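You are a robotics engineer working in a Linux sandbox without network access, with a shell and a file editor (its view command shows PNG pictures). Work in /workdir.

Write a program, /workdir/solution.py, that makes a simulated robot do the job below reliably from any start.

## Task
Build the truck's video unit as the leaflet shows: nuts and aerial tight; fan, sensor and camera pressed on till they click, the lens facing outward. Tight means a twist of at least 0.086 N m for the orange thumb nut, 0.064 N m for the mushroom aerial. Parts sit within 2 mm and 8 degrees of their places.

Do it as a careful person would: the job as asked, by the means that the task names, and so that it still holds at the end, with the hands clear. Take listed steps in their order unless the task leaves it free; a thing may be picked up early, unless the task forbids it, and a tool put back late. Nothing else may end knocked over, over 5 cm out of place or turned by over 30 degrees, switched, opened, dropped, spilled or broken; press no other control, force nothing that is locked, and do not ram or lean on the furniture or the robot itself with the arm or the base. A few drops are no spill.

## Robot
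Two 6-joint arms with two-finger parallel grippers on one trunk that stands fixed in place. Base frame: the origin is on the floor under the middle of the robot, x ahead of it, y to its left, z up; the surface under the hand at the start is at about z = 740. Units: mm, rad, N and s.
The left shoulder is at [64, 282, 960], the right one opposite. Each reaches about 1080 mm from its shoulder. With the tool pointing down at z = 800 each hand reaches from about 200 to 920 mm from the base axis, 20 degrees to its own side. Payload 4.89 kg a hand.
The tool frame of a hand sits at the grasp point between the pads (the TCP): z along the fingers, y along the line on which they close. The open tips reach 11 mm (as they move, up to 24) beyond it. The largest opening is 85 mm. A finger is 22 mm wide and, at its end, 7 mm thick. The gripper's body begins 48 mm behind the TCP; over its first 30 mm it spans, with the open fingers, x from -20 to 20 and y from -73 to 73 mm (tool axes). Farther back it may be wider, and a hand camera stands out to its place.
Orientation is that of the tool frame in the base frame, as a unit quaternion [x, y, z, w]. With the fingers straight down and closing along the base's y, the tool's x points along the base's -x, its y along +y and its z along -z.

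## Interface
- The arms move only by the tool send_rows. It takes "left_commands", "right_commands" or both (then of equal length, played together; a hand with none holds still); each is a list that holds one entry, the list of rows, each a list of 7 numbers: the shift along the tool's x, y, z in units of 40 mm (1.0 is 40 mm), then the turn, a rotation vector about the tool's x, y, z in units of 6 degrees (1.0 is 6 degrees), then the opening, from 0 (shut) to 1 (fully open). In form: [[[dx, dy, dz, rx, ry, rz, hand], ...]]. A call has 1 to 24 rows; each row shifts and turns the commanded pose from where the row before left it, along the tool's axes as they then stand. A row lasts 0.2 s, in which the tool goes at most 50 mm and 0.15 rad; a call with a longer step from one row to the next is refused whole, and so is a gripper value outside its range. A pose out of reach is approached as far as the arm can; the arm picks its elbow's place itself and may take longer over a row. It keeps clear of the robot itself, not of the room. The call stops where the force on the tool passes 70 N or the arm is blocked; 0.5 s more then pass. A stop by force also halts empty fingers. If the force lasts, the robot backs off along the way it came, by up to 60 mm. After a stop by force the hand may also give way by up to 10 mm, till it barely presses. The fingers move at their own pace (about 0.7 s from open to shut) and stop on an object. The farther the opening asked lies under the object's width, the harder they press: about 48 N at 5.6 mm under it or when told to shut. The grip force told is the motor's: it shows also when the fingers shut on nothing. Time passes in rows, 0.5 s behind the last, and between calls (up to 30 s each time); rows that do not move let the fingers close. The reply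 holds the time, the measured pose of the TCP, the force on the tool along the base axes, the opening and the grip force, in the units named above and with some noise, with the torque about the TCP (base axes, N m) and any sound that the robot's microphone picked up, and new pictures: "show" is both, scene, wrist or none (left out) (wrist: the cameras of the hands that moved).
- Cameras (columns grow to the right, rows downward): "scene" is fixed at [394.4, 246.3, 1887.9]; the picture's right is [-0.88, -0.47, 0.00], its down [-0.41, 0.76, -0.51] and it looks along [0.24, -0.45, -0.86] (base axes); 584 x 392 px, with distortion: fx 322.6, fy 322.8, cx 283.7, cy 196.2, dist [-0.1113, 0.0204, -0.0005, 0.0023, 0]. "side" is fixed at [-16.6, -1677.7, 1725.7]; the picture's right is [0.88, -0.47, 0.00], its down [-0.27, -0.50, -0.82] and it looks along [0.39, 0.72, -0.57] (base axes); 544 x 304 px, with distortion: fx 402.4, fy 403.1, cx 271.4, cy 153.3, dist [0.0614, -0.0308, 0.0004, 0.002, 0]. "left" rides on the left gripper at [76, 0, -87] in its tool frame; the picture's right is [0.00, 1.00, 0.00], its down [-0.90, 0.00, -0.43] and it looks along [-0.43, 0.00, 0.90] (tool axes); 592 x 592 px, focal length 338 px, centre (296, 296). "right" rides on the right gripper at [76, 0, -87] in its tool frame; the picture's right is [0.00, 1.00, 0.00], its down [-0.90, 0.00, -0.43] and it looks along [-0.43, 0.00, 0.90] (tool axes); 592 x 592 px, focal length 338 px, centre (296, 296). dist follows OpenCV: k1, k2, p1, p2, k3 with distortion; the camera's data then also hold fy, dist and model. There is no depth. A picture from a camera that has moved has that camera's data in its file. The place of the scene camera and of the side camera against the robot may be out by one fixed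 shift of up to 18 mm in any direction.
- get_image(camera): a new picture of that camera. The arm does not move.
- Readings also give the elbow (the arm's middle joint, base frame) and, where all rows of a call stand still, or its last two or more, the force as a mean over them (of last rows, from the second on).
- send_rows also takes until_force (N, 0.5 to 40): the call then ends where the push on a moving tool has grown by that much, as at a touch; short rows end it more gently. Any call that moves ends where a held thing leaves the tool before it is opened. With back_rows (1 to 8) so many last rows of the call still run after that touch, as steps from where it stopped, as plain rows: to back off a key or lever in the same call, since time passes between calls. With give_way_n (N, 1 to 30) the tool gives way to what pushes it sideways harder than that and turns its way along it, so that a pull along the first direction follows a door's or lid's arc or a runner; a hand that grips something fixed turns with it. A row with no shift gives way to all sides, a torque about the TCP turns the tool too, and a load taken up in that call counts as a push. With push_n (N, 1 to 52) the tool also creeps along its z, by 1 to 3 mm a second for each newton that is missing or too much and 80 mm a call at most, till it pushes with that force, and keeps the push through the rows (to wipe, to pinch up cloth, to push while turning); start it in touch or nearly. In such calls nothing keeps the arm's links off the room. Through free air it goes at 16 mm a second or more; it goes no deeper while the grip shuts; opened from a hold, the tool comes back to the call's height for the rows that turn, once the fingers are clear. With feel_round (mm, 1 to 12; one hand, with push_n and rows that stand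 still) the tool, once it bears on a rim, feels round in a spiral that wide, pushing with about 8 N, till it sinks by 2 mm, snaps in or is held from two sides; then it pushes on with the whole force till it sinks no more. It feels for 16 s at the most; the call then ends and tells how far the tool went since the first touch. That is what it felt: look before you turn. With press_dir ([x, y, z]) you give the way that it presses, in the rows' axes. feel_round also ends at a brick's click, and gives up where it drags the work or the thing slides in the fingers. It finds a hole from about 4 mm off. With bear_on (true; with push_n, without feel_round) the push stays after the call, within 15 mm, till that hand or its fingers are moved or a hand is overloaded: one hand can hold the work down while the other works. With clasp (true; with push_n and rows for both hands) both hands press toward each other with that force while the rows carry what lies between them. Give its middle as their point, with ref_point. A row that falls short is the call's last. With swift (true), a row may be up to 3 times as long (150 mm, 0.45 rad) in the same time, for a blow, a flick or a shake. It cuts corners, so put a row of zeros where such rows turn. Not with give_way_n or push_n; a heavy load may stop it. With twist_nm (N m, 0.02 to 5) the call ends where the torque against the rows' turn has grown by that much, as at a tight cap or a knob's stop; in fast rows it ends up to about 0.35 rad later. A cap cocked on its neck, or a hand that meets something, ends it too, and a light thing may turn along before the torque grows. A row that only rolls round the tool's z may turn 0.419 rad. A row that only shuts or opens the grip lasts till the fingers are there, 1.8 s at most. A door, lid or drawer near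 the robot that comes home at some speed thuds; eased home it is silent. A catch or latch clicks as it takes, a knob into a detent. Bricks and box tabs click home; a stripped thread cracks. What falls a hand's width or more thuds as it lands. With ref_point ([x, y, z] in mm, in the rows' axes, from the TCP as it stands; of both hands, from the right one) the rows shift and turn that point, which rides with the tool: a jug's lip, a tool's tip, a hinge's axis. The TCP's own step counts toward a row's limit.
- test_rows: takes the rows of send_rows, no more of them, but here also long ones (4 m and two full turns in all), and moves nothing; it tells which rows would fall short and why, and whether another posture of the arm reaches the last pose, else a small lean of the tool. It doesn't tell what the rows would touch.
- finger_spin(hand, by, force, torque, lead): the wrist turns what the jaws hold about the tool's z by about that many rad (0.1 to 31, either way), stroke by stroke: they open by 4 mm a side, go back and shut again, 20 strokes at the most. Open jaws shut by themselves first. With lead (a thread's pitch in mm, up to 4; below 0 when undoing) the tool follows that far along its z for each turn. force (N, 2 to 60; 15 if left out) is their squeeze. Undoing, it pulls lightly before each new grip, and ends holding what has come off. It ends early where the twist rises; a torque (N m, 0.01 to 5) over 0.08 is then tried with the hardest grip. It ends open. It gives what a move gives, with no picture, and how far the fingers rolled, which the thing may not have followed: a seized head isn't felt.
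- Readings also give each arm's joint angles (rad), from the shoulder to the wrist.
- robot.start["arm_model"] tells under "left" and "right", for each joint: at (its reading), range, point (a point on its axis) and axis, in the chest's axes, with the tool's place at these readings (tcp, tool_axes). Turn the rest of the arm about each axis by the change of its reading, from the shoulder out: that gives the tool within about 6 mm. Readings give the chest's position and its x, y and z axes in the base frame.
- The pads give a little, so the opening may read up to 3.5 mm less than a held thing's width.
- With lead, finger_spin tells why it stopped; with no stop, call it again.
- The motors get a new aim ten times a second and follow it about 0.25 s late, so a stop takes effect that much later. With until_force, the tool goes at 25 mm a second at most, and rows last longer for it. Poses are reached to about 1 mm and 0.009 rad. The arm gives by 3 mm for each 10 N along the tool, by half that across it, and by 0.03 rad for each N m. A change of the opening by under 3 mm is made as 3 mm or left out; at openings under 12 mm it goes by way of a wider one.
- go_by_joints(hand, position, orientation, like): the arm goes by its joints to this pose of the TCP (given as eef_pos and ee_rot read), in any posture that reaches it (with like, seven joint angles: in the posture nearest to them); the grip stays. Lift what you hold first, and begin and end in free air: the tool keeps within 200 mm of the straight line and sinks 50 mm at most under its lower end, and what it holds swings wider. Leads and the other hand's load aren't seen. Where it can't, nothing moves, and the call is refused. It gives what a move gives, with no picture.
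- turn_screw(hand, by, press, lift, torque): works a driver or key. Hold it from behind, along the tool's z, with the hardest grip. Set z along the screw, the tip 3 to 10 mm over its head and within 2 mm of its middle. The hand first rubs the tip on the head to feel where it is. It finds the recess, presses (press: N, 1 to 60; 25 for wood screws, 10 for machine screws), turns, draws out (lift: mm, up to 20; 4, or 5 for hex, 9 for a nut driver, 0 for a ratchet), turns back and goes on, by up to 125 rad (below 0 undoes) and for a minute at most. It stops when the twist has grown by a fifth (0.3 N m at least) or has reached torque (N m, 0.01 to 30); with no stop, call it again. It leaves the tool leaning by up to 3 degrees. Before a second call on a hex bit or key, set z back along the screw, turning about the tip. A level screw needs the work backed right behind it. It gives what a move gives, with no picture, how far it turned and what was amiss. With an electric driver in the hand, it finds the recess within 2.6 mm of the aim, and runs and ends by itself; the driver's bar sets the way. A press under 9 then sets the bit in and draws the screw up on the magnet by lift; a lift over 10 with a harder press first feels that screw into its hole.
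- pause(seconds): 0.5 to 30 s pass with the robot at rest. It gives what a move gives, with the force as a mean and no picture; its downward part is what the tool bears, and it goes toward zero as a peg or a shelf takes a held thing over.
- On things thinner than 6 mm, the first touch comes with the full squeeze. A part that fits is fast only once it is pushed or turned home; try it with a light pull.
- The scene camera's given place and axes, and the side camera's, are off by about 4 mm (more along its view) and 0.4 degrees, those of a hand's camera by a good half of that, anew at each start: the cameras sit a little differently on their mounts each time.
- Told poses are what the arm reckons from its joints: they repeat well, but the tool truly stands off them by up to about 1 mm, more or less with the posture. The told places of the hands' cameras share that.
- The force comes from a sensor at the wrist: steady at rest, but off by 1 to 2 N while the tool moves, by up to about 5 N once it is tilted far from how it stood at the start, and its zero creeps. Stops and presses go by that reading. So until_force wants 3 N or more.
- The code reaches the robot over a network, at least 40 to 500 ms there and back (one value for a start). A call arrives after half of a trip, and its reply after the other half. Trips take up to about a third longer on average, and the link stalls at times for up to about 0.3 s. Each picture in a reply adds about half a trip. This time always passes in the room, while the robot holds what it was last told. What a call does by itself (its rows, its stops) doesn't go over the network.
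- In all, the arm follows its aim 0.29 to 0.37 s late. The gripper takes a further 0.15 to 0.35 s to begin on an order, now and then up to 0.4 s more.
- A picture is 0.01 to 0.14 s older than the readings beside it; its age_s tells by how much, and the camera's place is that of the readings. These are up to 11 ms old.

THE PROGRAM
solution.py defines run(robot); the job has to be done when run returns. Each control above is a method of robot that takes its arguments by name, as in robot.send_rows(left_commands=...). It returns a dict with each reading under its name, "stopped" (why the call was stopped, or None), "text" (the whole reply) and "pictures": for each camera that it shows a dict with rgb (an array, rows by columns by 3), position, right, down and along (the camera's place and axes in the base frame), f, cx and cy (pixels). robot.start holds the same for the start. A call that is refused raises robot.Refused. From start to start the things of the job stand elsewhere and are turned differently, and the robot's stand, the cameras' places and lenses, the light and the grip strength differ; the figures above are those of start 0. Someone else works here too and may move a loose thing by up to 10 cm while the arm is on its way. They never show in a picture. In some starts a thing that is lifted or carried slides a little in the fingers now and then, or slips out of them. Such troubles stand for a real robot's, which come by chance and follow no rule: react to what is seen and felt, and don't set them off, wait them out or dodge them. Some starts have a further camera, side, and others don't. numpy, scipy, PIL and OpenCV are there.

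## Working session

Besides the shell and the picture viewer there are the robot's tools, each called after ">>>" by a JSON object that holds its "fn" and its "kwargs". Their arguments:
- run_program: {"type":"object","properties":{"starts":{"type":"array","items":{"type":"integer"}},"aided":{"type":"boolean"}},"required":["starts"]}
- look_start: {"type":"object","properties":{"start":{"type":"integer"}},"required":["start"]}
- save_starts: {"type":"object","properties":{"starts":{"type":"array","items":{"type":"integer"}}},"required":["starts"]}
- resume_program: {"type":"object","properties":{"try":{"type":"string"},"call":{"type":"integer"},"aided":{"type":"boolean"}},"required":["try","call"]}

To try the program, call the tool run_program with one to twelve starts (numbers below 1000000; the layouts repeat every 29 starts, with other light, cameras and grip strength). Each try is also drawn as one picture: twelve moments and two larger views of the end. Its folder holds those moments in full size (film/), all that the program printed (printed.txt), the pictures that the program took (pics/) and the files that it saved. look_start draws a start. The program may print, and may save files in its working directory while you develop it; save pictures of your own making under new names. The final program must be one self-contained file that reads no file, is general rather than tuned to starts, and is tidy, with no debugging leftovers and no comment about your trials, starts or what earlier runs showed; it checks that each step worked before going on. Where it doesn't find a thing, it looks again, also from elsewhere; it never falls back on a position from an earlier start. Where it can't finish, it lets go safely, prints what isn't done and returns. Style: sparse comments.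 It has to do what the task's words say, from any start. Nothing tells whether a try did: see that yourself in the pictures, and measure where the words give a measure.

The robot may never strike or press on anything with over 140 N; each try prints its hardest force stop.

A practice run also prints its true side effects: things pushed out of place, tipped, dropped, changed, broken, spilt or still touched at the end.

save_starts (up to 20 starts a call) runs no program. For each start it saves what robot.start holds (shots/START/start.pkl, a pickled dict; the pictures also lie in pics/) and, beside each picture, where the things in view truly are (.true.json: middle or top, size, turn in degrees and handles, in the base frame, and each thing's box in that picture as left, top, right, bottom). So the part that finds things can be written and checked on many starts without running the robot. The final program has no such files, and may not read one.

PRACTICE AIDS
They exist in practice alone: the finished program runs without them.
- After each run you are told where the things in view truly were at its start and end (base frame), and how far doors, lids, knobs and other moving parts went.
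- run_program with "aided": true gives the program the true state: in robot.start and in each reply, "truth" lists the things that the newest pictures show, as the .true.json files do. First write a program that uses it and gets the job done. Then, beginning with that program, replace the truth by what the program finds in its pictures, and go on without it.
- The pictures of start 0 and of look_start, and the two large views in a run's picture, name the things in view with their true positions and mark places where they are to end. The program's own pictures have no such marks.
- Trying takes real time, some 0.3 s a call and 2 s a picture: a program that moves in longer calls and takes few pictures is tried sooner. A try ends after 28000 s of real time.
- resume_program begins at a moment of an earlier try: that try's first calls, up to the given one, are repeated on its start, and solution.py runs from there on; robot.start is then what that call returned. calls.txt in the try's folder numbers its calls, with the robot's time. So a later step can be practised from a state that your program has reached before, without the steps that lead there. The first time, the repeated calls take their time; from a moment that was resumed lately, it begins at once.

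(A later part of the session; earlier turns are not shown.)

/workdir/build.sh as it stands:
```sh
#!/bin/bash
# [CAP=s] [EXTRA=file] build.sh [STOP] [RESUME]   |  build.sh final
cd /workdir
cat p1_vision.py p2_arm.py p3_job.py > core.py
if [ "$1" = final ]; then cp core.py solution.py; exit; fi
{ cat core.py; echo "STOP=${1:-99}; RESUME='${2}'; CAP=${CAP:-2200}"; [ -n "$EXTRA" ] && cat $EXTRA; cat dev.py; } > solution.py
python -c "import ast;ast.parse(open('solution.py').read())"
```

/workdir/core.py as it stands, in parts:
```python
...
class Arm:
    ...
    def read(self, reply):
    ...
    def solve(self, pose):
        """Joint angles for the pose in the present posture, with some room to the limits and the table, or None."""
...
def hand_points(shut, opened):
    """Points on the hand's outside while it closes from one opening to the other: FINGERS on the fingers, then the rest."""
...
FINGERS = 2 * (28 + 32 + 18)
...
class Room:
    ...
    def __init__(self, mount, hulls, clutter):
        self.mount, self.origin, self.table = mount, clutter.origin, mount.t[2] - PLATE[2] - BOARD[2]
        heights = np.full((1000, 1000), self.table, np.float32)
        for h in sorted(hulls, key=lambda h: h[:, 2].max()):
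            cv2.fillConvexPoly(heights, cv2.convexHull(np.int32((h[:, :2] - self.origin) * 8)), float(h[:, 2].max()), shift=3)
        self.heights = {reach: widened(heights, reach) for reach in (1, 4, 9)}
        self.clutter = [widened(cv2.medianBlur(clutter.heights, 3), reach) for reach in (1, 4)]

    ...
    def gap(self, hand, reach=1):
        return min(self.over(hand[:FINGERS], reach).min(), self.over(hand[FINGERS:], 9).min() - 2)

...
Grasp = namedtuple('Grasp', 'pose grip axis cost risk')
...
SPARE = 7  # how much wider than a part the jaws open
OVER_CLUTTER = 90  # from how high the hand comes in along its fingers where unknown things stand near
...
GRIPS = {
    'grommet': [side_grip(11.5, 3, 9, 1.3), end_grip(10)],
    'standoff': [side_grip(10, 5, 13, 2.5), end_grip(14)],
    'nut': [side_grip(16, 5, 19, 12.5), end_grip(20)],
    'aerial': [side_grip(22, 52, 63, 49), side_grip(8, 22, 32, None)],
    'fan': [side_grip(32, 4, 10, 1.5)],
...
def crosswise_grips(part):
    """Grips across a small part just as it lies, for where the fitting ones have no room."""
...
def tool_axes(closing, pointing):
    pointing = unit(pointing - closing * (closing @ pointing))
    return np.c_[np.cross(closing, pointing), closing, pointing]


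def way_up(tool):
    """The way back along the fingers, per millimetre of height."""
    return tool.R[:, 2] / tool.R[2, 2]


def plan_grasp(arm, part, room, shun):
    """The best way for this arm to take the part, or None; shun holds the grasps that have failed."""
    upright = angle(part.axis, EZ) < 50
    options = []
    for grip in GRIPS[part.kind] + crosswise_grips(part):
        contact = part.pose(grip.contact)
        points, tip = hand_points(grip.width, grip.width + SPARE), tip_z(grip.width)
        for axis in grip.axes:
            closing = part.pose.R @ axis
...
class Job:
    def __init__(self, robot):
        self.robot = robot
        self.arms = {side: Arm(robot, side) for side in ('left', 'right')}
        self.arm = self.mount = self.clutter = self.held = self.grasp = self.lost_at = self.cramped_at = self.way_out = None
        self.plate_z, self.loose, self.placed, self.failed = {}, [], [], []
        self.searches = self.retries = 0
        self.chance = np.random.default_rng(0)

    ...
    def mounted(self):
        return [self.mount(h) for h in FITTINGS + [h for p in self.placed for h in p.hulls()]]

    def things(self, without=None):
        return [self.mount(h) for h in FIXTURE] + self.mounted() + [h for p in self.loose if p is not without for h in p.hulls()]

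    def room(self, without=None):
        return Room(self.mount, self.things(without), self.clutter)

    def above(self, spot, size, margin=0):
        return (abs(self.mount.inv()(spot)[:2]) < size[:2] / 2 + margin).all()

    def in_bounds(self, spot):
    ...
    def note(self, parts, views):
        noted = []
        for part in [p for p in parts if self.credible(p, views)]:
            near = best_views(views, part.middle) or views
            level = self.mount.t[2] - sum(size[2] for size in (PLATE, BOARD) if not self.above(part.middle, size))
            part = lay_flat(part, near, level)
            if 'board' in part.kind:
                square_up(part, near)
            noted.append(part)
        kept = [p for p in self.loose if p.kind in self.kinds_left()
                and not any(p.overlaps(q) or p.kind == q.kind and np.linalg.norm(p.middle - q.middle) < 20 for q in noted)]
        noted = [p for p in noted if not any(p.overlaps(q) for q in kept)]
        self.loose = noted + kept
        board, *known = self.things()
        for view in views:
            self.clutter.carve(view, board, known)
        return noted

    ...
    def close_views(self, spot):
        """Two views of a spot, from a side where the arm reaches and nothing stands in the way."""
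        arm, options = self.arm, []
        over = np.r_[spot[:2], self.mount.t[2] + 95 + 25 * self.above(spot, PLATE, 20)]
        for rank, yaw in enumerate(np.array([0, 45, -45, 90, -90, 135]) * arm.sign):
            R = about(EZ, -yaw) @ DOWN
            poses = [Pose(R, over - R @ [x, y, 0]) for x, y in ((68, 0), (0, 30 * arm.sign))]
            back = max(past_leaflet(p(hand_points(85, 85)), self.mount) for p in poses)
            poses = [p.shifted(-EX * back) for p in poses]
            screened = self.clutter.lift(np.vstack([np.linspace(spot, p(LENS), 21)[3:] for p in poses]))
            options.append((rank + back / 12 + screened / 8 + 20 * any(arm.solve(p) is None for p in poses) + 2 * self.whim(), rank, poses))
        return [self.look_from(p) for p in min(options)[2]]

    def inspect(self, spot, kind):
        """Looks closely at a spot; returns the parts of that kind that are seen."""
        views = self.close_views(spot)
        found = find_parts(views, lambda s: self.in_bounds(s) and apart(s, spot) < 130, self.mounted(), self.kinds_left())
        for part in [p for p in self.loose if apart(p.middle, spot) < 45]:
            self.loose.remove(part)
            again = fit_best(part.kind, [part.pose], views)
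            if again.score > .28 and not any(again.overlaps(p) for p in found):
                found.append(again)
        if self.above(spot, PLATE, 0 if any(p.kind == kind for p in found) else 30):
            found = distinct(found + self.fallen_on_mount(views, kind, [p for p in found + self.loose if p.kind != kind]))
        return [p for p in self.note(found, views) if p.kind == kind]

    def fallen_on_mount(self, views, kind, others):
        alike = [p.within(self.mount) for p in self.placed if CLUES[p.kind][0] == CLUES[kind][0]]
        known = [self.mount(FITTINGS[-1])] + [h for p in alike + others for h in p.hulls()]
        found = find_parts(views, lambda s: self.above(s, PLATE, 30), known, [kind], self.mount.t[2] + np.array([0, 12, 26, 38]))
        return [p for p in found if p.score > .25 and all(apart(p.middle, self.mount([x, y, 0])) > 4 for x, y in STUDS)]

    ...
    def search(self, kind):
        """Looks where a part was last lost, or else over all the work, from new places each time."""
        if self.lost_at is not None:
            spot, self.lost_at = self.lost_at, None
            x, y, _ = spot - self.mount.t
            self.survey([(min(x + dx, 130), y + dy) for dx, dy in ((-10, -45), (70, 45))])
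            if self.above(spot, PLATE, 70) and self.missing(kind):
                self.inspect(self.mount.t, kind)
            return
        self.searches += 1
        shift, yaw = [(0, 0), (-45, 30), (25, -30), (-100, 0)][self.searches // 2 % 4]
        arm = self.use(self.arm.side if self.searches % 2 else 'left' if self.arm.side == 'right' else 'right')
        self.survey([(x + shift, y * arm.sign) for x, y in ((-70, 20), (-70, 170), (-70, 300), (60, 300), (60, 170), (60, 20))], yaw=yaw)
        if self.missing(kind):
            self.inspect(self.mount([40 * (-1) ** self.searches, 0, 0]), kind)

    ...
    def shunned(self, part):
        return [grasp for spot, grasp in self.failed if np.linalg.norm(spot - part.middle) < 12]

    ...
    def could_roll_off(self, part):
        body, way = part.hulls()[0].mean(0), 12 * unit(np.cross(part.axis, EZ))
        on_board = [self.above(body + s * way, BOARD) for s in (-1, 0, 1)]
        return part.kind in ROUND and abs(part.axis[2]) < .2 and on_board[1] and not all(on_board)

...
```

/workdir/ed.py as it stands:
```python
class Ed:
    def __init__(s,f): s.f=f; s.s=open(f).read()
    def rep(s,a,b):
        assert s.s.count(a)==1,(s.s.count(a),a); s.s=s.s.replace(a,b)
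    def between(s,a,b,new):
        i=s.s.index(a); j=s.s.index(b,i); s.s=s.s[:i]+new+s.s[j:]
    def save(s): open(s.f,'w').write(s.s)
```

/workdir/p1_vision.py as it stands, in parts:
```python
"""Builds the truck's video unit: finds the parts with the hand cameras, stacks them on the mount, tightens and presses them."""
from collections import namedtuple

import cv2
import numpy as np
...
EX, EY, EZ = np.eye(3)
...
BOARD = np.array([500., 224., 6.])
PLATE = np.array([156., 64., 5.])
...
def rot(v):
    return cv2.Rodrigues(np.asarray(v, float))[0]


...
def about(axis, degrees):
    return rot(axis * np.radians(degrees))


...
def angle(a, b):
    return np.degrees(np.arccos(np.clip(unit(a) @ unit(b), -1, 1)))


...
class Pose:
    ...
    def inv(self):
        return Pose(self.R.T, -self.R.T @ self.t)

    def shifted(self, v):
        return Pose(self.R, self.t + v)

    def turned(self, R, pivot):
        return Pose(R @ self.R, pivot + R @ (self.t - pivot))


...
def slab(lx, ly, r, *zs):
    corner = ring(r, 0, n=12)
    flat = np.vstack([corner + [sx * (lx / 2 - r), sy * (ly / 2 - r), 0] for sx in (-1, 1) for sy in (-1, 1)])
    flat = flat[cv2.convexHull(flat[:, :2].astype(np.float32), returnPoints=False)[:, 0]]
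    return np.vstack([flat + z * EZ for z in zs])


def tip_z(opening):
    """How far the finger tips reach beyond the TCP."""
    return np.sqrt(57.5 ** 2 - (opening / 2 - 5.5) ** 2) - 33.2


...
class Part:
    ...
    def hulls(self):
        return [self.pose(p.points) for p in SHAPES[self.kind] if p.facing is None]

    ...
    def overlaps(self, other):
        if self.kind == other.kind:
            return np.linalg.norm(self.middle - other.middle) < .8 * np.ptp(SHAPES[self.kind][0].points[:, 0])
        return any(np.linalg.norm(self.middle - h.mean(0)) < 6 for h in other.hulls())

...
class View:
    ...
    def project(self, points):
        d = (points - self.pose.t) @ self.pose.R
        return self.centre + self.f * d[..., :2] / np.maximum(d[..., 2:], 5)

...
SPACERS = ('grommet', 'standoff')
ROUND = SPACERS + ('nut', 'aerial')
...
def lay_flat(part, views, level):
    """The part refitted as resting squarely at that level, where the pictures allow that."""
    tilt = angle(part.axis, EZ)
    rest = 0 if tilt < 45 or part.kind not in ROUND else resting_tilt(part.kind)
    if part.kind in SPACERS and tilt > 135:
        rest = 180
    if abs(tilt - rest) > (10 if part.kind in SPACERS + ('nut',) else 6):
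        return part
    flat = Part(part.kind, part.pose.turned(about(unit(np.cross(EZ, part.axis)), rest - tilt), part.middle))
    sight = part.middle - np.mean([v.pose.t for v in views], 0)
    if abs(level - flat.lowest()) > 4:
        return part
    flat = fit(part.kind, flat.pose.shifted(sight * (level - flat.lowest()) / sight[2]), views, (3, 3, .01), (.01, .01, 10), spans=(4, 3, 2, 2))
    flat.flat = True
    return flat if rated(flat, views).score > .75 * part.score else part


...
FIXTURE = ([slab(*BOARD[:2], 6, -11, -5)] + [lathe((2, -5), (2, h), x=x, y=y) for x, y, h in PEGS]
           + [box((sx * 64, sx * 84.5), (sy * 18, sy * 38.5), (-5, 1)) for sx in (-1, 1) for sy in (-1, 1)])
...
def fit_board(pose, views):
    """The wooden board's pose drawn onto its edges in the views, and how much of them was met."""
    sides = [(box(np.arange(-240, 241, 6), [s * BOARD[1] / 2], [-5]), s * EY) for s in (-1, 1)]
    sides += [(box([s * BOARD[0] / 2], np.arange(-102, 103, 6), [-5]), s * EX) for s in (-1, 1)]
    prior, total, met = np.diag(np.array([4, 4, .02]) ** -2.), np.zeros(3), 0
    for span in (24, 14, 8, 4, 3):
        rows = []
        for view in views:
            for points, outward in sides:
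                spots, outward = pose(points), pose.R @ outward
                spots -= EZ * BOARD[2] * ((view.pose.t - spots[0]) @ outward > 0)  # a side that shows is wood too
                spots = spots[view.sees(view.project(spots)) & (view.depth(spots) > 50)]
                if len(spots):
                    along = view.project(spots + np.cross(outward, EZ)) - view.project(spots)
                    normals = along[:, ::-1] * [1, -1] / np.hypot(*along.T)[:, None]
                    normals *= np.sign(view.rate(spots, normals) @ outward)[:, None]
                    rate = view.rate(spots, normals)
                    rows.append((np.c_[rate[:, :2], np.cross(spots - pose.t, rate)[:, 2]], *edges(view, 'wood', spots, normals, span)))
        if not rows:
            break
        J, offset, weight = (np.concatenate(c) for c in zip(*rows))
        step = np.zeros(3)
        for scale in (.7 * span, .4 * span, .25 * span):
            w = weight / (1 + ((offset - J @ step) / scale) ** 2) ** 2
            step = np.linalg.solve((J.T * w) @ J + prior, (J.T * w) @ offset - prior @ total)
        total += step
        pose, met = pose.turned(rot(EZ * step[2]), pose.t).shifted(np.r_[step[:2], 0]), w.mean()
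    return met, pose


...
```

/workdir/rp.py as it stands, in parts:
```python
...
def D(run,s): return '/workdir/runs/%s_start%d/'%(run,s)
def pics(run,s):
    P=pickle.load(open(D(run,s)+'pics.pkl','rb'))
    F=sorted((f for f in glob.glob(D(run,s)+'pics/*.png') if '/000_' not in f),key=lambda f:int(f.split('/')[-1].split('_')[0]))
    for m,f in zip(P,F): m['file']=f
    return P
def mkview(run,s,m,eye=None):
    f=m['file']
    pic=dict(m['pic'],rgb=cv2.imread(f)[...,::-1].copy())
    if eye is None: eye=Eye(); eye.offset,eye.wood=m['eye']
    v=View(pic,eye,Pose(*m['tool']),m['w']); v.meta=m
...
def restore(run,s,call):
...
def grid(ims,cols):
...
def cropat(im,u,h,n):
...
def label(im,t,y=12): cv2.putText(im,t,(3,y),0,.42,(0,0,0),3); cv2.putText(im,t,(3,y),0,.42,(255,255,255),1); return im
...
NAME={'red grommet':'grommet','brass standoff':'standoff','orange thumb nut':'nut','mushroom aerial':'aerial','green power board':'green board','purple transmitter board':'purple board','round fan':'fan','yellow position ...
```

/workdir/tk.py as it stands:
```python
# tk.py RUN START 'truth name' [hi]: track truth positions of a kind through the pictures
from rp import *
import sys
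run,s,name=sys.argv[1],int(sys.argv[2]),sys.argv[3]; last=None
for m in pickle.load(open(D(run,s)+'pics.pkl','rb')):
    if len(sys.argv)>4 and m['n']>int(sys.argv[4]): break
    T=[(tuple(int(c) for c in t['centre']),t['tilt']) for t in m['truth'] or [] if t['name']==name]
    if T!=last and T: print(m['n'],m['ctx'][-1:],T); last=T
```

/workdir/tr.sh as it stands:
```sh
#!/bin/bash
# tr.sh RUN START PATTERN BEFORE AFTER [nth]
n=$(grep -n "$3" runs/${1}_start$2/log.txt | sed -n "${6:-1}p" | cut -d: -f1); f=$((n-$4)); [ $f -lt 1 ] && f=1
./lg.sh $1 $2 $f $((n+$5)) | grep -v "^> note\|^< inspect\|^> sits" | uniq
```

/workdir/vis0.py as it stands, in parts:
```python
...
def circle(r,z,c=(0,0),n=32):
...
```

View /workdir/v/a.png

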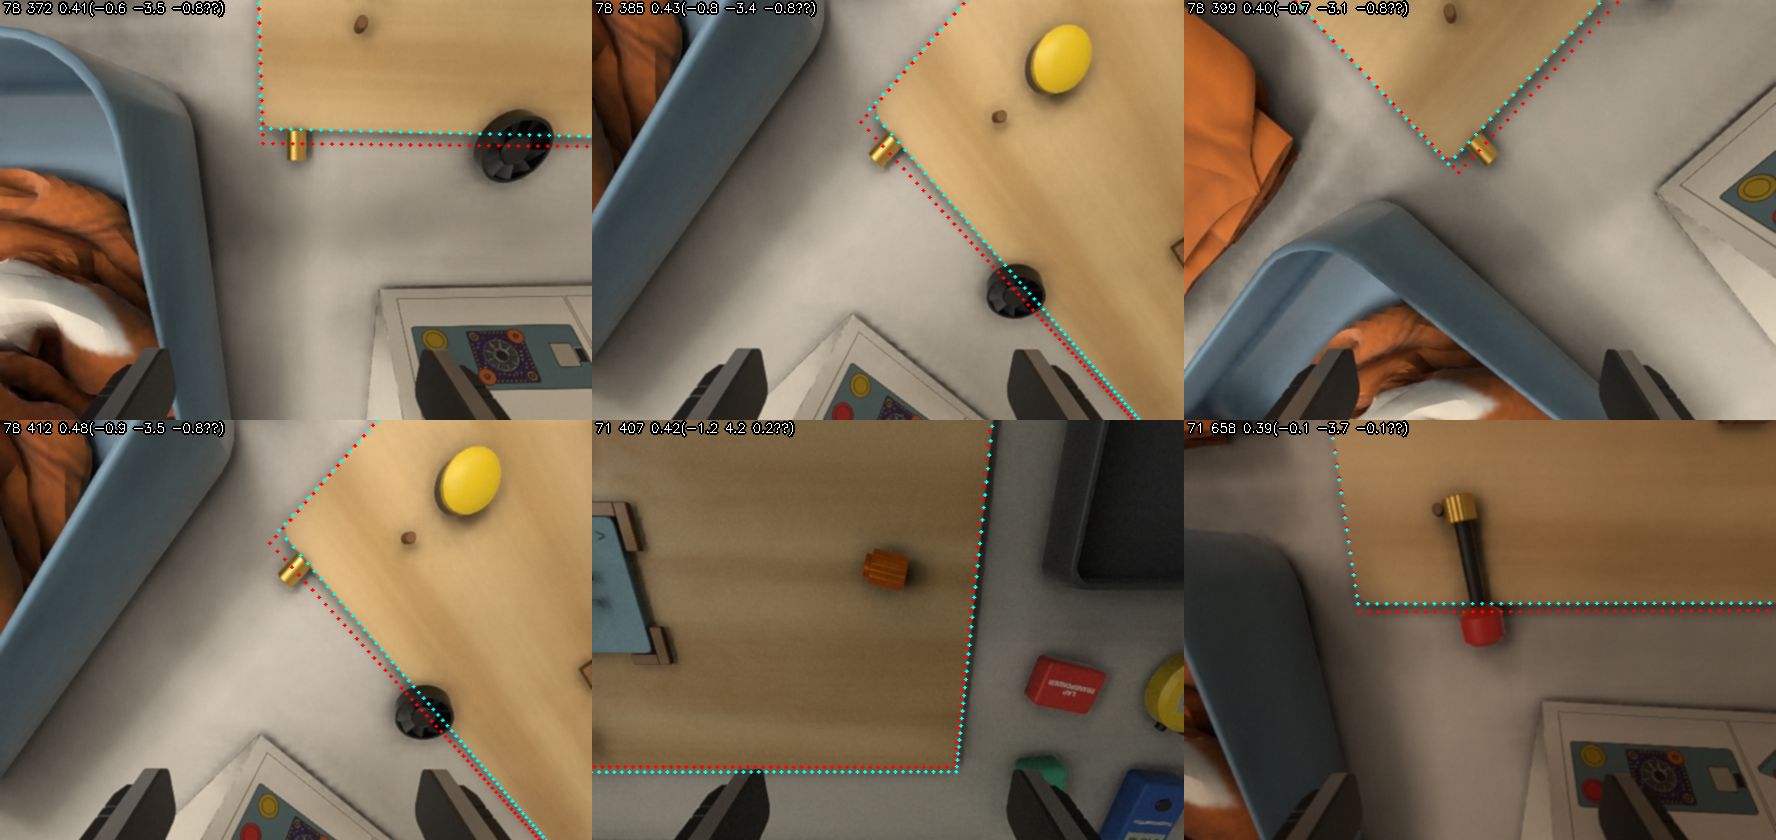

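```bash
cd /workdir && cat > e1.py <<'E'
from ed import Ed
v=Ed('p1_vision.py')
v.rep('''"""The wooden board's pose drawn onto its edges in the views, and how much of them was met."""''','''"""The wooden board's pose, drawn onto its edges in the views."""''')
v.rep("prior, total, met = np.diag(np.array([4, 4, .02]) ** -2.), np.zeros(3), 0","prior, total = np.diag(np.array([4, 4, .02]) ** -2.), np.zeros(3)")
v.rep("""        pose, met = pose.turned(rot(EZ * step[2]), pose.t).shifted(np.r_[step[:2], 0]), w.mean()
    return met, pose
""","""        pose = pose.turned(rot(EZ * step[2]), pose.t).shifted(np.r_[step[:2], 0])
    return pose
""")
v.rep("(10 if part.kind in SPACERS + ('nut',) else 6)","(15 if part.kind in SPACERS else 10 if part.kind == 'nut' else 6)")
v.save()

j=Ed('p3_job.py')
j.rep("self.arm = self.mount = self.clutter","self.arm = self.mount = self.board = self.clutter")
j.rep("""        return [self.mount(h) for h in FIXTURE] + self.mounted() + [h for p in self.loose if p is not without for h in p.hulls()]
""","""        fixed = [self.board(h) for h in FIXTURE] + [self.mount(slab(*PLATE[:2], 4, -5, 0))] + self.mounted()
        return fixed + [h for p in self.loose if p is not without for h in p.hulls()]
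""")
j.rep("""    def above(self, spot, size, margin=0):
        return (abs(self.mount.inv()(spot)[:2]) < size[:2] / 2 + margin).all()
""","""    def on_plate(self, spot, margin=0):
        return (abs(self.mount.inv()(spot)[:2]) < PLATE[:2] / 2 + margin).all()

    def on_board(self, spot):
        return (abs(self.board.inv()(spot)[:2]) < BOARD[:2] / 2).all()
""")
j.rep("""        noted = []
        for part in [p for p in parts""","""        self.board, noted = fit_board(self.mount, views), []
        for part in [p for p in parts""")
j.rep("level = self.mount.t[2] - sum(size[2] for size in (PLATE, BOARD) if not self.above(part.middle, size))",
      "level = self.mount.t[2] - PLATE[2] * (not self.on_plate(part.middle)) - BOARD[2] * (not self.on_board(part.middle))")
j.rep("noted = [p for p in noted if not any(p.overlaps(q) for q in kept)]","noted = [p for p in noted if not any(p.overlaps(q) and q.score > .8 * p.score for q in kept)]")
j.rep("self.above(spot, PLATE, 20)","self.on_plate(spot, 20)")
j.rep("self.above(spot, PLATE, 0 if","self.on_plate(spot, 0 if")
j.rep("self.above(s, PLATE, 30)","self.on_plate(s, 30)")
j.rep("self.above(spot, PLATE, 70)","self.on_plate(spot, 70)")
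j.rep("self.above(body + s * way, BOARD)","self.on_board(body + s * way)")
j.save()

a=Ed('p2_arm.py')
i=a.s.index("def plan_grasp(")
a.s=a.s[:i]+'''def hand_frames(part, grip):
    """Yields the closing axes and the hand's rotations for that grip, and whether the hand is to stand square on the part."""
    square = angle(part.axis, EZ) < 50 and grip.floor
    for axis in grip.axes:
        closing = part.pose.R @ axis
        if abs(closing[2]) <= .62:
            if square:
                yield axis, tool_axes(closing, -part.axis), square
            for lean in (0, 8, -8, 16, -16, 28, -28, 38, -38):
                yield axis, about(closing, lean) @ tool_axes(closing, -EZ), square


def awkwardness(part, R, aside):
    """What speaks against taking the part with the hand turned so and set aside by so much."""
    askew = angle(R[:, 2], -part.axis)
    cost = .12 * angle(R[:, 2], -EZ) + .015 * angle(R[:, 0], -EX) + .5 * abs(aside)
    if 'board' in part.kind or part.kind == 'camera':
        cost += 6 * (R[:, 0] @ part.pose.R[:, 1] > .7)  # the wrist would be at its stop over the mount
    if angle(part.axis, EZ) < 50:
        cost += 7 * (askew > 1 or aside != 0)
    elif part.kind not in ROUND:
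        cost += .5 * max(askew - 55, 0) + 20 * (askew > 100 and R[:, 2] @ part.pose.R[:, 0] < -.1)  # not lens down
    elif part.kind not in SPACERS:
        cost += 6 * (R[:, 0] @ part.axis < 0)
    return cost


def plan_grasp(arm, part, room, shun):
    """The best way for this arm to take the part, or None; shun holds the grasps that have failed."""
    best, bound = None, np.inf
    for grip in GRIPS[part.kind] + crosswise_grips(part):
        contact = part.pose(grip.contact)
        points, tip = hand_points(grip.width, grip.width + SPARE), tip_z(grip.width)
        for aside, (axis, R, square) in product((0, 5, -5, 8, -8, 11, -11), hand_frames(part, grip)):
            cost = grip.cost + awkwardness(part, R, aside)
            if cost >= bound:
                continue
            depth = (contact @ R[:, 2]).max() - contact.mean(0) @ R[:, 2] + min(.45 * grip.width + 2, 7)
            pose = Pose(R, contact.mean(0) + R @ [aside, 0, depth - tip])
            if square:
                pose = pose.shifted(R[:, 2] * min(part.pose.inv()(pose(points[:28]))[:, 2].min() - grip.floor, 0))
            for _ in range(2):
                pose = pose.shifted(way_up(pose) * max(1.1 - room.gap(pose(points)), 0))
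            local, hand = pose.inv()(contact), pose(points)
            cover = np.clip(np.minimum(tip - local[:, 2], 11.5 - abs(local[:, 0])) / 2.5, 0, 1).mean()
            cover = min(cover * (2.2 if part.kind == 'nut' and angle(part.axis, EZ) < 50 else 1), 1)
            if cover < .3 or min(room.gap(hand + way_up(pose) * up) for up in (0, 10, 22, 45)) < .5:
                continue
            risk = room.risk(hand)
            cost += 25 * (1 - cover) + 1.6 * risk - .6 * min(room.gap(hand, 4), 0) - (1 + len(shun)) * min(room.gap(hand, 2), 0)
            for failed in filter(None, shun):
                cost += (R[:, 1] @ failed.pose.R[:, 1]) ** 4 * (7 + 8 * (np.linalg.norm(pose.t - failed.pose.t) < 3))
            ups = (0, OVER_CLUTTER if risk > .5 else 25)
            if cost < bound and all(arm.solve(pose.shifted(way_up(pose) * up)) is not None for up in ups):
                best, bound = Grasp(pose, grip, axis, cost, risk), cost
    return best
'''
a.rep("for reach in (1, 4, 9)}","for reach in (1, 2, 4, 9)}")
a.save()
v=Ed('p1_vision.py'); v.rep("from collections import namedtuple\n","from collections import namedtuple\nfrom itertools import product\n"); v.save()
E
python e1.py && ./build.sh 99 && grep -n "above(" core.py; cat > g1.py <<'E'
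# g1.py RUN starts: replan every recorded grasp that failed
from rp import *
import sys,time
run=sys.argv[1]
def g(x): return x and 'at%s z%s y%s w%.1f floor%s cost%.1f risk%.1f'%(np.round(x.pose.t,1),np.round(x.pose.R[:,2],2),np.round(x.pose.R[:,1],2),x.grip.width,x.grip.floor,x.cost,x.risk)
ims=[]
for s in map(int,sys.argv[2:]):
    L=open(D(run,s)+'log.txt').read().split('\n'); P=pics(run,s)
    for i,l in enumerate(L):
        if 'TROUBLE the fingers' in l or 'TROUBLE the hand met' in l or 'no way' in l:
            call=int(next(x for x in L[i:] if x.startswith('CHECKPOINT') or x.startswith('> withdraw')).split()[2]) if any(x.startswith('CHECKPOINT') for x in L[i:]) else None
            if not call: continue
            job=restore(run,s,call); M=[m for m in P if m['n']<=call][-2:]; V=[mkview(run,s,m) for m in M]
            job.board=fit_board(job.mount,V); spot,old=job.failed[-1]
            p=min(job.loose,key=lambda p:np.linalg.norm(p.middle-spot))
            T=min((t for t in M[-1]['truth'] if NAME.get(t['name'])==p.kind),key=lambda t:np.linalg.norm(p.middle-t['centre']))
            print(s,call,l[12:],p.middle,p.axis,'truth',T['centre'],T['tilt']); print('   old',g(old))
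            shun=job.shunned(p)[:-1]
            t=time.time(); x=plan_grasp(job.arm,p,job.room(without=p),shun); print('   new',g(x),'%.1fs'%(time.time()-t))
            v=V[0]; u=v.project(p.middle); h=40*338/v.depth(p.middle)
            im=cropat(np.uint8(np.clip(v.rgb*1.2,0,255)),u,h,280).copy()
            for y,col in ((old,(255,0,0)),(x,(0,255,255))):
                if y:
                    H=y.pose(hand_points(y.grip.width,y.grip.width+SPARE)[:FINGERS]); H=np.vstack([H[:28],H[78:106]])
                    for q in (v.project(H)-u)*140/h+140: cv2.circle(im,tuple(np.int32(q)),1,col,-1)
            ims.append(label(im,'%d %d'%(s,call)))
save(grid(ims[:15],5))
E
python g1.py 018 78 71 72 74 76 79
```

```text
78 131 the fingers did not get the grommet [712.99 -85.69 751.08] [-0.  0.  1.] truth [713.0, -86.0, 751.0] 0
   old at[713.  -85.7 771.7] z[ 0. -0. -1.] y[-0.06  1.   -0.  ] w11.5 floor1.3 cost1.4 risk0.0
   new at[713.  -85.7 771.7] z[ 0. -0. -1.] y[-0.06  1.   -0.  ] w11.5 floor1.3 cost1.4 risk0.0 0.3s
78 324 the fingers met something over the standoff [ 834.35 -175.51  746.5 ] [0.98 0.11 0.19] truth [835.0, -176.0, 745.0] 90
   old at[ 839.2 -173.   768.1] z[ 0.15 -0.08 -0.99] y[-0.09  0.99 -0.09] w10.0 floor2.5 cost22.5 risk8.5
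   new at[ 838.2 -173.1  768.1] z[ 0.15 -0.08 -0.99] y[-0.09  0.99 -0.09] w10.0 floor2.5 cost21.3 risk8.5 0.6s
78 342 the fingers met something over the standoff [ 834.4  -175.55  745.09] [1.  0.1 0. ] truth [835.0, -176.0, 745.0] 90
   old at[ 842.3 -174.   766.1] z[ 0.   -0.04 -1.  ] y[-0.1   0.99 -0.04] w10.0 floor2.5 cost24.2 risk5.8
   new at[ 844.3 -173.8  766.1] z[ 0.   -0.04 -1.  ] y[-0.1   0.99 -0.04] w10.0 floor2.5 cost27.1 risk5.8 0.7s
78 362 the fingers did not get the standoff [ 834.09 -175.97  745.19] [ 0.97  0.12 -0.23] truth [835.0, -176.0, 745.0] 90
   old at[ 839.7 -175.3  769.1] z[-0.23 -0.03 -0.97] y[ 0.97  0.12 -0.23] w14.0 floorNone cost29.0 risk2.6
   new at[ 839.7 -175.3  769.1] z[-0.23 -0.03 -0.97] y[ 0.97  0.12 -0.23] w14.0 floorNone cost29.0 risk2.6 0.7s
78 376 there is no way to take the standoff [ 826.85 -177.41  745.83] [0.99 0.01 0.16] truth [827.0, -178.0, 745.0] 90
   old None
   new at[ 833.9 -174.2  767.6] z[-0.   -0.15 -0.99] y[ 0.02  0.99 -0.15] w10.0 floor2.5 cost24.6 risk2.1 0.6s
78 389 there is no way to take the standoff [ 826.72 -177.4   744.7 ] [ 0.99 -0.03  0.14] truth [827.0, -178.0, 745.0] 90
   old None
   new at[ 833.7 -178.5  766.1] z[ 0.    0.04 -1.  ] y[0.02 1.   0.04] w10.0 floor2.5 cost27.6 risk5.4 0.6s
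78 403 there is no way to take the standoff [ 826.87 -177.39  745.09] [-1. -0. -0.] truth [827.0, -178.0, 745.0] 90
   old None
   new at[ 821.2 -176.6  767.6] z[ 0.62 -0.03 -0.79] y[-0.    1.   -0.03] w10.0 floor2.5 cost40.4 risk0.0 0.7s
71 127 the fingers did not get the grommet [766.86 297.21 752.71] [ 0. -0.  1.] truth [765.0, 297.0, 751.0] 0
   old at[766.9 297.2 773.3] z[-0.  0. -1.] y[-0.02  1.    0.  ] w11.5 floor1.3 cost1.4 risk0.0
   new at[766.9 297.2 773.3] z[-0.  0. -1.] y[-0.02  1.    0.  ] w11.5 floor1.3 cost1.4 risk0.0 0.3s
72 410 the hand met something near the nut [ 889.94 -186.08  748.24] [-0.37 -0.93 -0.  ] truth [889.0, -187.0, 748.0] 90
   old at[ 893.8 -186.7  770.5] z[-0.1   0.19 -0.98] y[-0.92  0.36  0.17] w16.0 floor12.5 cost40.8 risk15.8
   new at[ 893.4 -187.6  770.5] z[-0.1   0.19 -0.98] y[-0.92  0.36  0.17] w16.0 floor12.5 cost40.9 risk16.6 0.9s
74 92 the fingers met something over the grommet [639.9  305.75 744.73] [-0. -0.  1.] truth [638.0, 306.0, 745.0] 0
   old at[641.6 301.3 767.4] z[-0.17  0.44 -0.88] y[0.93 0.37 0.  ] w11.5 floor1.3 cost21.2 risk0.0
   new at[642.2 299.9 766.7] z[-0.23  0.57 -0.79] y[0.93 0.37 0.  ] w11.5 floor1.3 cost18.5 risk0.0 0.8s
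76 100 the fingers did not get the grommet [549.78 151.34 751.43] [0. 0. 1.] truth [551.0, 152.0, 751.0] 0
   old at[549.8 151.3 772. ] z[-0. -0. -1.] y[-0.92  0.39  0.  ] w11.5 floor1.3 cost4.6 risk0.0
   new at[549.8 151.3 772. ] z[-0. -0. -1.] y[-0.98  0.22  0.  ] w11.5 floor1.3 cost5.3 risk0.0 0.3s
79 378 the fingers met something over the purple board [691.77  10.2  752.36] [0. 0. 1.] truth [692.0, 12.0, 756.0] 0
   old at[691.8  10.2 774.3] z[-0. -0. -1.] y[-0.02  1.   -0.  ] w24.0 floor4 cost2.5 risk0.0
   new at[691.8  10.2 774.3] z[-0. -0. -1.] y[-0.02  1.   -0.  ] w24.0 floor4 cost2.5 risk0.0 0.1s
```

View /workdir/v/a.png

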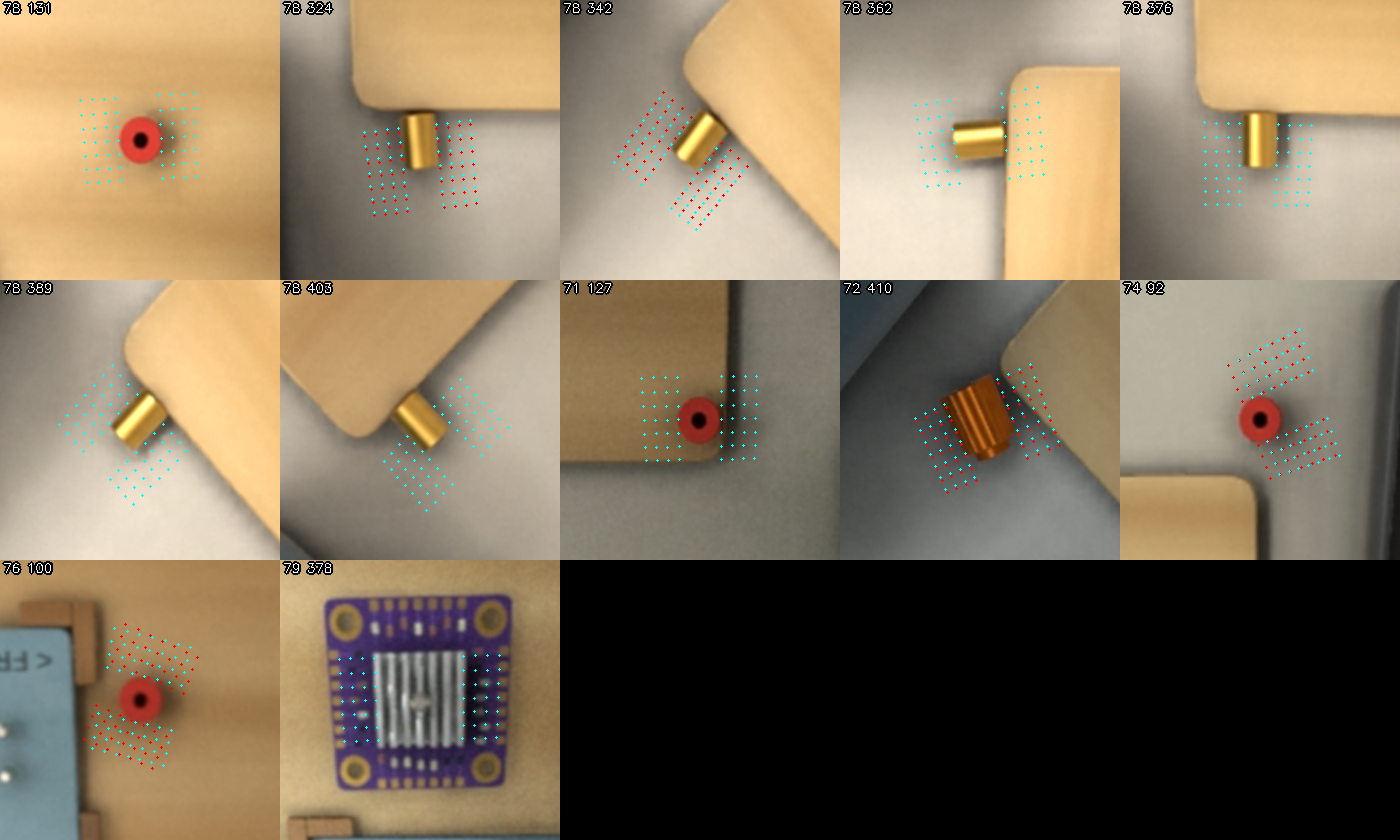

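```bash
cd /workdir && cat > e1.py <<'E'
from ed import Ed
a=Ed('p2_arm.py')
a.rep("""            cost += 25 * (1 - cover) + 1.6 * risk - .6 * min(room.gap(hand, 4), 0) - (1 + len(shun)) * min(room.gap(hand, 2), 0)
            for failed in filter(None, shun):
                cost += (R[:, 1] @ failed.pose.R[:, 1]) ** 4 * (7 + 8 * (np.linalg.norm(pose.t - failed.pose.t) < 3))
""","""            cost += 25 * (1 - cover) - .6 * min(room.gap(hand, 4), 0) + (1 + len(shun)) * (1.6 * risk - .5 * min(room.gap(hand, 2), 0))
            for failed in filter(None, shun):
                alike = np.linalg.norm(pose.t - failed.pose.t) < 3 and angle(R[:, 2], failed.pose.R[:, 2]) < 5
                cost += (R[:, 1] @ failed.pose.R[:, 1]) ** 4 * (4 + 10 * alike)
""")
a.save()
E
python e1.py && ./build.sh 99 && cat > g2.py <<'E'
# g2.py RUN:START:CALL ...: sequence of plans if each fails
from rp import *
import sys,time
def g(x): return x and 'at%s z%s y%s w%.1f floor%s cost%.1f risk%.1f'%(np.round(x.pose.t,1),np.round(x.pose.R[:,2],2),np.round(x.pose.R[:,1],2),x.grip.width,x.grip.floor,x.cost,x.risk)
for a in sys.argv[1:]:
    run,s,call=a.split(':'); s=int(s); call=int(call)
    job=restore(run,s,call); M=[m for m in pics(run,s) if m['n']<=call][-2:]; V=[mkview(run,s,m) for m in M]
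    job.board=fit_board(job.mount,V); spot,old=job.failed[-1]
    p=min(job.loose,key=lambda p:np.linalg.norm(p.middle-spot)); p=lay_flat(p,V,job.mount.t[2]-5-6*(not job.on_board(p.middle)))
    print(a,p.kind,p.middle,p.axis); shun=[]
    for k in range(4):
        x=plan_grasp(job.arm,p,job.room(without=p),shun); shun.append(x); print('   ',g(x))
E
python g2.py 018:78:324 018:78:342 018:78:362 018:78:403 018:72:410 018:74:92 016:36:408 016:36:449; ./tr.sh 018 72 'hand met something' 4 40 | grep -E "plan_grasp|TOUCH|close_on" | cut -c1-170
```

```text
018:78:324 standoff [ 834.62 -175.68  745.09] [1.   0.09 0.  ]
    None
    None
    None
    None
018:78:342 standoff [ 834.33 -175.49  745.09] [0.99 0.12 0.  ]
    at[ 845.2 -177.4  765.5] z[-0. -0. -1.] y[ 0.17  0.98 -0.  ] w13.7 floorNone cost55.9 risk7.6
    at[ 845.2 -177.4  765.5] z[-0. -0. -1.] y[ 0.17  0.98 -0.  ] w13.7 floorNone cost86.5 risk7.6
    at[ 845.2 -177.4  765.5] z[-0. -0. -1.] y[ 0.17  0.98 -0.  ] w13.7 floorNone cost117.1 risk7.6
    at[ 845.2 -177.4  765.5] z[-0. -0. -1.] y[ 0.17  0.98 -0.  ] w13.7 floorNone cost147.7 risk7.6
018:78:362 standoff [ 834.41 -175.86  745.09] [1.   0.09 0.  ]
    None
    None
    None
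    None
018:78:403 standoff [ 826.92 -177.38  745.09] [-1. -0. -0.]
    None
    None
    None
    None
018:72:410 nut [ 889.94 -186.09  748.24] [-0.37 -0.93 -0.  ]
    at[ 889.4 -178.1  771.4] z[-0.  0. -1.] y[-1.  0.  0.] w21.2 floorNone cost52.7 risk4.8
    at[ 889.4 -178.1  771.4] z[-0.  0. -1.] y[-1.  0.  0.] w21.2 floorNone cost78.8 risk4.8
    at[ 889.4 -178.1  771.4] z[-0.  0. -1.] y[-1.  0.  0.] w21.2 floorNone cost104.9 risk4.8
    at[ 889.4 -178.1  771.4] z[-0.  0. -1.] y[-1.  0.  0.] w21.2 floorNone cost131.1 risk4.8
018:74:92 grommet [639.9  305.77 744.73] [-0. -0.  1.]
    None
    None
    None
    None
016:36:408 nut [ 673.74 -210.92  747.97] [-0.99  0.14 -0.  ]
    at[ 668.9 -212.6  771.1] z[ 0. -0. -1.] y[-0.5   0.87 -0.  ] w23.1 floorNone cost92.9 risk31.3
    at[ 681.  -207.5  771.1] z[ 0. -0. -1.] y[-0.34  0.94 -0.  ] w22.1 floorNone cost152.5 risk31.2
    at[ 668.  -216.6  771. ] z[ 0. -0. -1.] y[-0.77  0.64 -0.  ] w24.0 floorNone cost209.9 risk31.3
    at[ 668.9 -212.6  771.1] z[ 0. -0. -1.] y[-0.5   0.87 -0.  ] w23.1 floorNone cost277.3 risk31.3
016:36:449 nut [ 673.38 -209.5   747.99] [-1.  0.  0.]
    None
    None
    None
    None
< plan_grasp G(P(893.8 -186.7 770.5|z[-0.1 0.19 -0.98] h-113) w16 cost40.8 risk15.8)
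#408 t631.5 right=17 until_force=5 -> [899.3, -193.7, 812.3] F[-0.1, -0.2, 1.5] w22.8 stopped in row 15 (right hand): TOUCH
< plan_grasp G(P(735.0 190.6 773.5|z[-0.07 -0. -1. ] h90) w16 cost1.8 risk0.0)
< close_on <nut -1.8 0.0 18.4 ax[ 1. -0. -0.] s0.00 low10.4>
```

```bash
cd /workdir && sed -i 's/; p=lay_flat(p,V/; room=job.room(without=p); p=lay_flat(p,V/; s/plan_grasp(job.arm,p,job.room(without=p),shun)/plan_grasp(job.arm,p,room,shun)/' g2.py && python g2.py 018:78:324 018:78:342 018:78:362 018:78:403 018:72:410 018:74:92 016:36:408 016:36:449; grep -A60 'hand met something' runs/018_start72/log.txt | grep -E "locate|note" | cut -c1-220;  python tk.py 018 72 'orange thumb nut' 480
```

```text
018:78:324 standoff [ 834.62 -175.68  745.09] [1.   0.09 0.  ]
    at[ 841.4 -173.   766.8] z[ 0.01 -0.09 -1.  ] y[-0.09  0.99 -0.09] w10.0 floor2.5 cost21.4 risk9.3
    at[ 841.7 -176.8  766.6] z[-0.01  0.08 -1.  ] y[-0.09  0.99  0.08] w10.0 floor2.5 cost47.3 risk12.0
    at[ 838.2 -173.2  768.1] z[ 0.15 -0.08 -0.99] y[-0.09  0.99 -0.09] w10.0 floor2.5 cost65.2 risk8.5
    at[ 827.7 -174.5  767.1] z[ 0.61 -0.11 -0.79] y[ 0.17  0.98 -0.  ] w13.4 floorNone cost81.2 risk6.0
018:78:342 standoff [ 834.33 -175.49  745.09] [0.99 0.12 0.  ]
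    at[ 841.2 -173.8  766.1] z[ 0.   -0.04 -1.  ] y[-0.12  0.99 -0.04] w10.0 floor2.5 cost17.6 risk5.8
    at[ 841.1 -173.8  767.3] z[ 0.14 -0.02 -0.99] y[-0.12  0.99 -0.04] w10.0 floor2.5 cost34.9 risk5.9
    at[ 827.4 -174.3  767.1] z[ 0.61 -0.11 -0.79] y[ 0.17  0.98 -0.  ] w13.7 floorNone cost39.4 risk0.0
    at[ 831.3 -174.4  767.1] z[ 0.58 -0.21 -0.79] y[ 0.34  0.94 -0.  ] w15.3 floorNone cost49.9 risk0.0
018:78:362 standoff [ 834.41 -175.86  745.09] [1.   0.09 0.  ]
    at[ 838.4 -175.7  766.9] z[ 0.14  0.02 -0.99] y[-0.09  1.    0.01] w10.0 floor2.5 cost15.9 risk5.6
    at[ 844.  -171.2  767.7] z[ 0.01 -0.16 -0.99] y[-0.09  0.98 -0.16] w10.0 floor2.5 cost29.5 risk2.1
    at[ 827.4 -175.9  767.1] z[ 0.62 -0.   -0.79] y[-0.  1. -0.] w11.3 floorNone cost39.2 risk0.0
    at[ 827.5 -174.6  767.1] z[ 0.61 -0.11 -0.79] y[ 0.17  0.98 -0.  ] w13.3 floorNone cost43.2 risk0.0
018:78:403 standoff [ 826.92 -177.38  745.09] [-1. -0. -0.]
    at[ 821.3 -176.6  767.6] z[ 0.62 -0.03 -0.79] y[-0.    1.   -0.03] w10.0 floor2.5 cost26.7 risk0.0
    at[ 825.  -176.6  768.3] z[ 0.47 -0.03 -0.88] y[-0.    1.   -0.03] w10.0 floor2.5 cost35.1 risk1.7
    at[ 821.3 -176.6  767.6] z[ 0.62 -0.03 -0.79] y[-0.    1.   -0.03] w10.0 floor2.5 cost44.7 risk0.0
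    at[ 823.9 -176.3  767.1] z[ 0.58 -0.21 -0.79] y[ 0.34  0.94 -0.  ] w14.2 floorNone cost50.4 risk0.0
018:72:410 nut [ 889.94 -186.09  748.24] [-0.37 -0.93 -0.  ]
    at[ 893.4 -187.6  770.5] z[-0.1   0.19 -0.98] y[-0.92  0.36  0.17] w16.0 floor12.5 cost40.9 risk16.6
    at[ 887.8 -178.4  771.3] z[-0. -0. -1.] y[-0.98 -0.17  0.  ] w22.6 floorNone cost49.1 risk3.6
    at[ 889.4 -181.1  771.4] z[-0.  0. -1.] y[-1.  0.  0.] w21.2 floorNone cost64.1 risk5.0
    at[ 887.8 -178.4  771.3] z[-0. -0. -1.] y[-0.98 -0.17  0.  ] w22.6 floorNone cost78.3 risk3.6
018:74:92 grommet [639.9  305.77 744.73] [-0. -0.  1.]
    at[642.2 299.9 766.7] z[-0.23  0.57 -0.79] y[0.93 0.37 0.  ] w11.5 floor1.3 cost18.5 risk0.0
    at[640.4 303.3 767.4] z[-0.1   0.46 -0.88] y[0.98 0.2  0.  ] w11.5 floor1.3 cost22.4 risk0.0
    at[641.2 299.6 766.7] z[-0.12  0.6  -0.79] y[0.98 0.2  0.  ] w11.5 floor1.3 cost27.4 risk0.0
    at[642.1 300.3 767.4] z[-0.17  0.44 -0.88] y[0.93 0.37 0.  ] w11.5 floor1.3 cost34.4 risk0.0
016:36:408 nut [ 673.74 -210.92  747.97] [-0.99  0.14 -0.  ]
    at[ 670.5 -204.   766.3] z[ 0.05 -0.13 -0.99] y[ 0.94  0.34 -0.  ] w23.9 floorNone cost43.8 risk15.8
    at[ 669.5 -201.1  766.3] z[ 0.05 -0.13 -0.99] y[ 0.94  0.34 -0.  ] w23.9 floorNone cost67.0 risk11.0
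    at[ 668.4 -198.2  767.1] z[ 0.09 -0.26 -0.96] y[ 0.94  0.34 -0.  ] w23.9 floorNone cost86.4 risk9.6
    at[ 668.4 -198.2  767.1] z[ 0.09 -0.26 -0.96] y[ 0.94  0.34 -0.  ] w23.9 floorNone cost115.8 risk9.6
016:36:449 nut [ 673.38 -209.5   747.99] [-1.  0.  0.]
    at[ 670.  -205.1  767.1] z[ 0.14 -0.24 -0.96] y[0.87 0.5  0.  ] w24.0 floorNone cost39.6 risk13.8
    at[ 669.3 -199.6  767.2] z[ 0.09 -0.26 -0.96] y[0.94 0.34 0.  ] w23.3 floorNone cost58.3 risk9.0
    at[ 670.3 -205.5  769.8] z[-0.07  0.12 -0.99] y[0.87 0.5  0.  ] w24.0 floorNone cost81.2 risk10.1
    at[ 668.8 -202.9  771. ] z[ 0.  0. -1.] y[0.87 0.5  0.  ] w24.0 floorNone cost103.6 risk8.8
  > locate [nut]
    > note 
    < note [<sensor 786.8 -100.9 753.2 ax[-0. -0.  1.] s0.38 low746.2>, <camera 932.9 -50.1 765.7 ax[-0.25  0.73  0.64] s0.26 low744.8>, <nut 890.2 -186.0 748.2 ax[-0.36 -0.93  0.  ] s0.46 low740.2>]
    > note 
    < note [<aerial 849.0 182.4 756.8 ax[-0.51 -0.86  0.06] s0.38 low746.9>, <fan 826.4 112.1 752.4 ax[ 0. -0.  1.] s0.42 low746.9>, <nut 733.6 188.6 754.9 ax[-0.  1. -0.] s0.52 low746.9>]
  < locate <nut 733.6 188.6 754.9 ax[-0.  1. -0.] s0.52 low746.9> truth [734.0, 189.0, 754.0] tilt 90 yaw -180.0
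5 [] [((889, -187, 748), 90), ((655, 65, 754), 90)]
96 ['set_down'] [((889, -187, 748), 90), ((734, 188, 815), 90)]
103 ['inspect'] [((889, -187, 748), 90), ((734, 189, 754), 90)]
435 ['set_down'] [((889, -187, 748), 90), ((755, 202, 816), 90)]
446 ['thread_on'] [((889, -187, 748), 90), ((766, 117, 818), 0)]
456 ['confirm'] [((889, -187, 748), 90), ((746, 75, 793), 0)]
```

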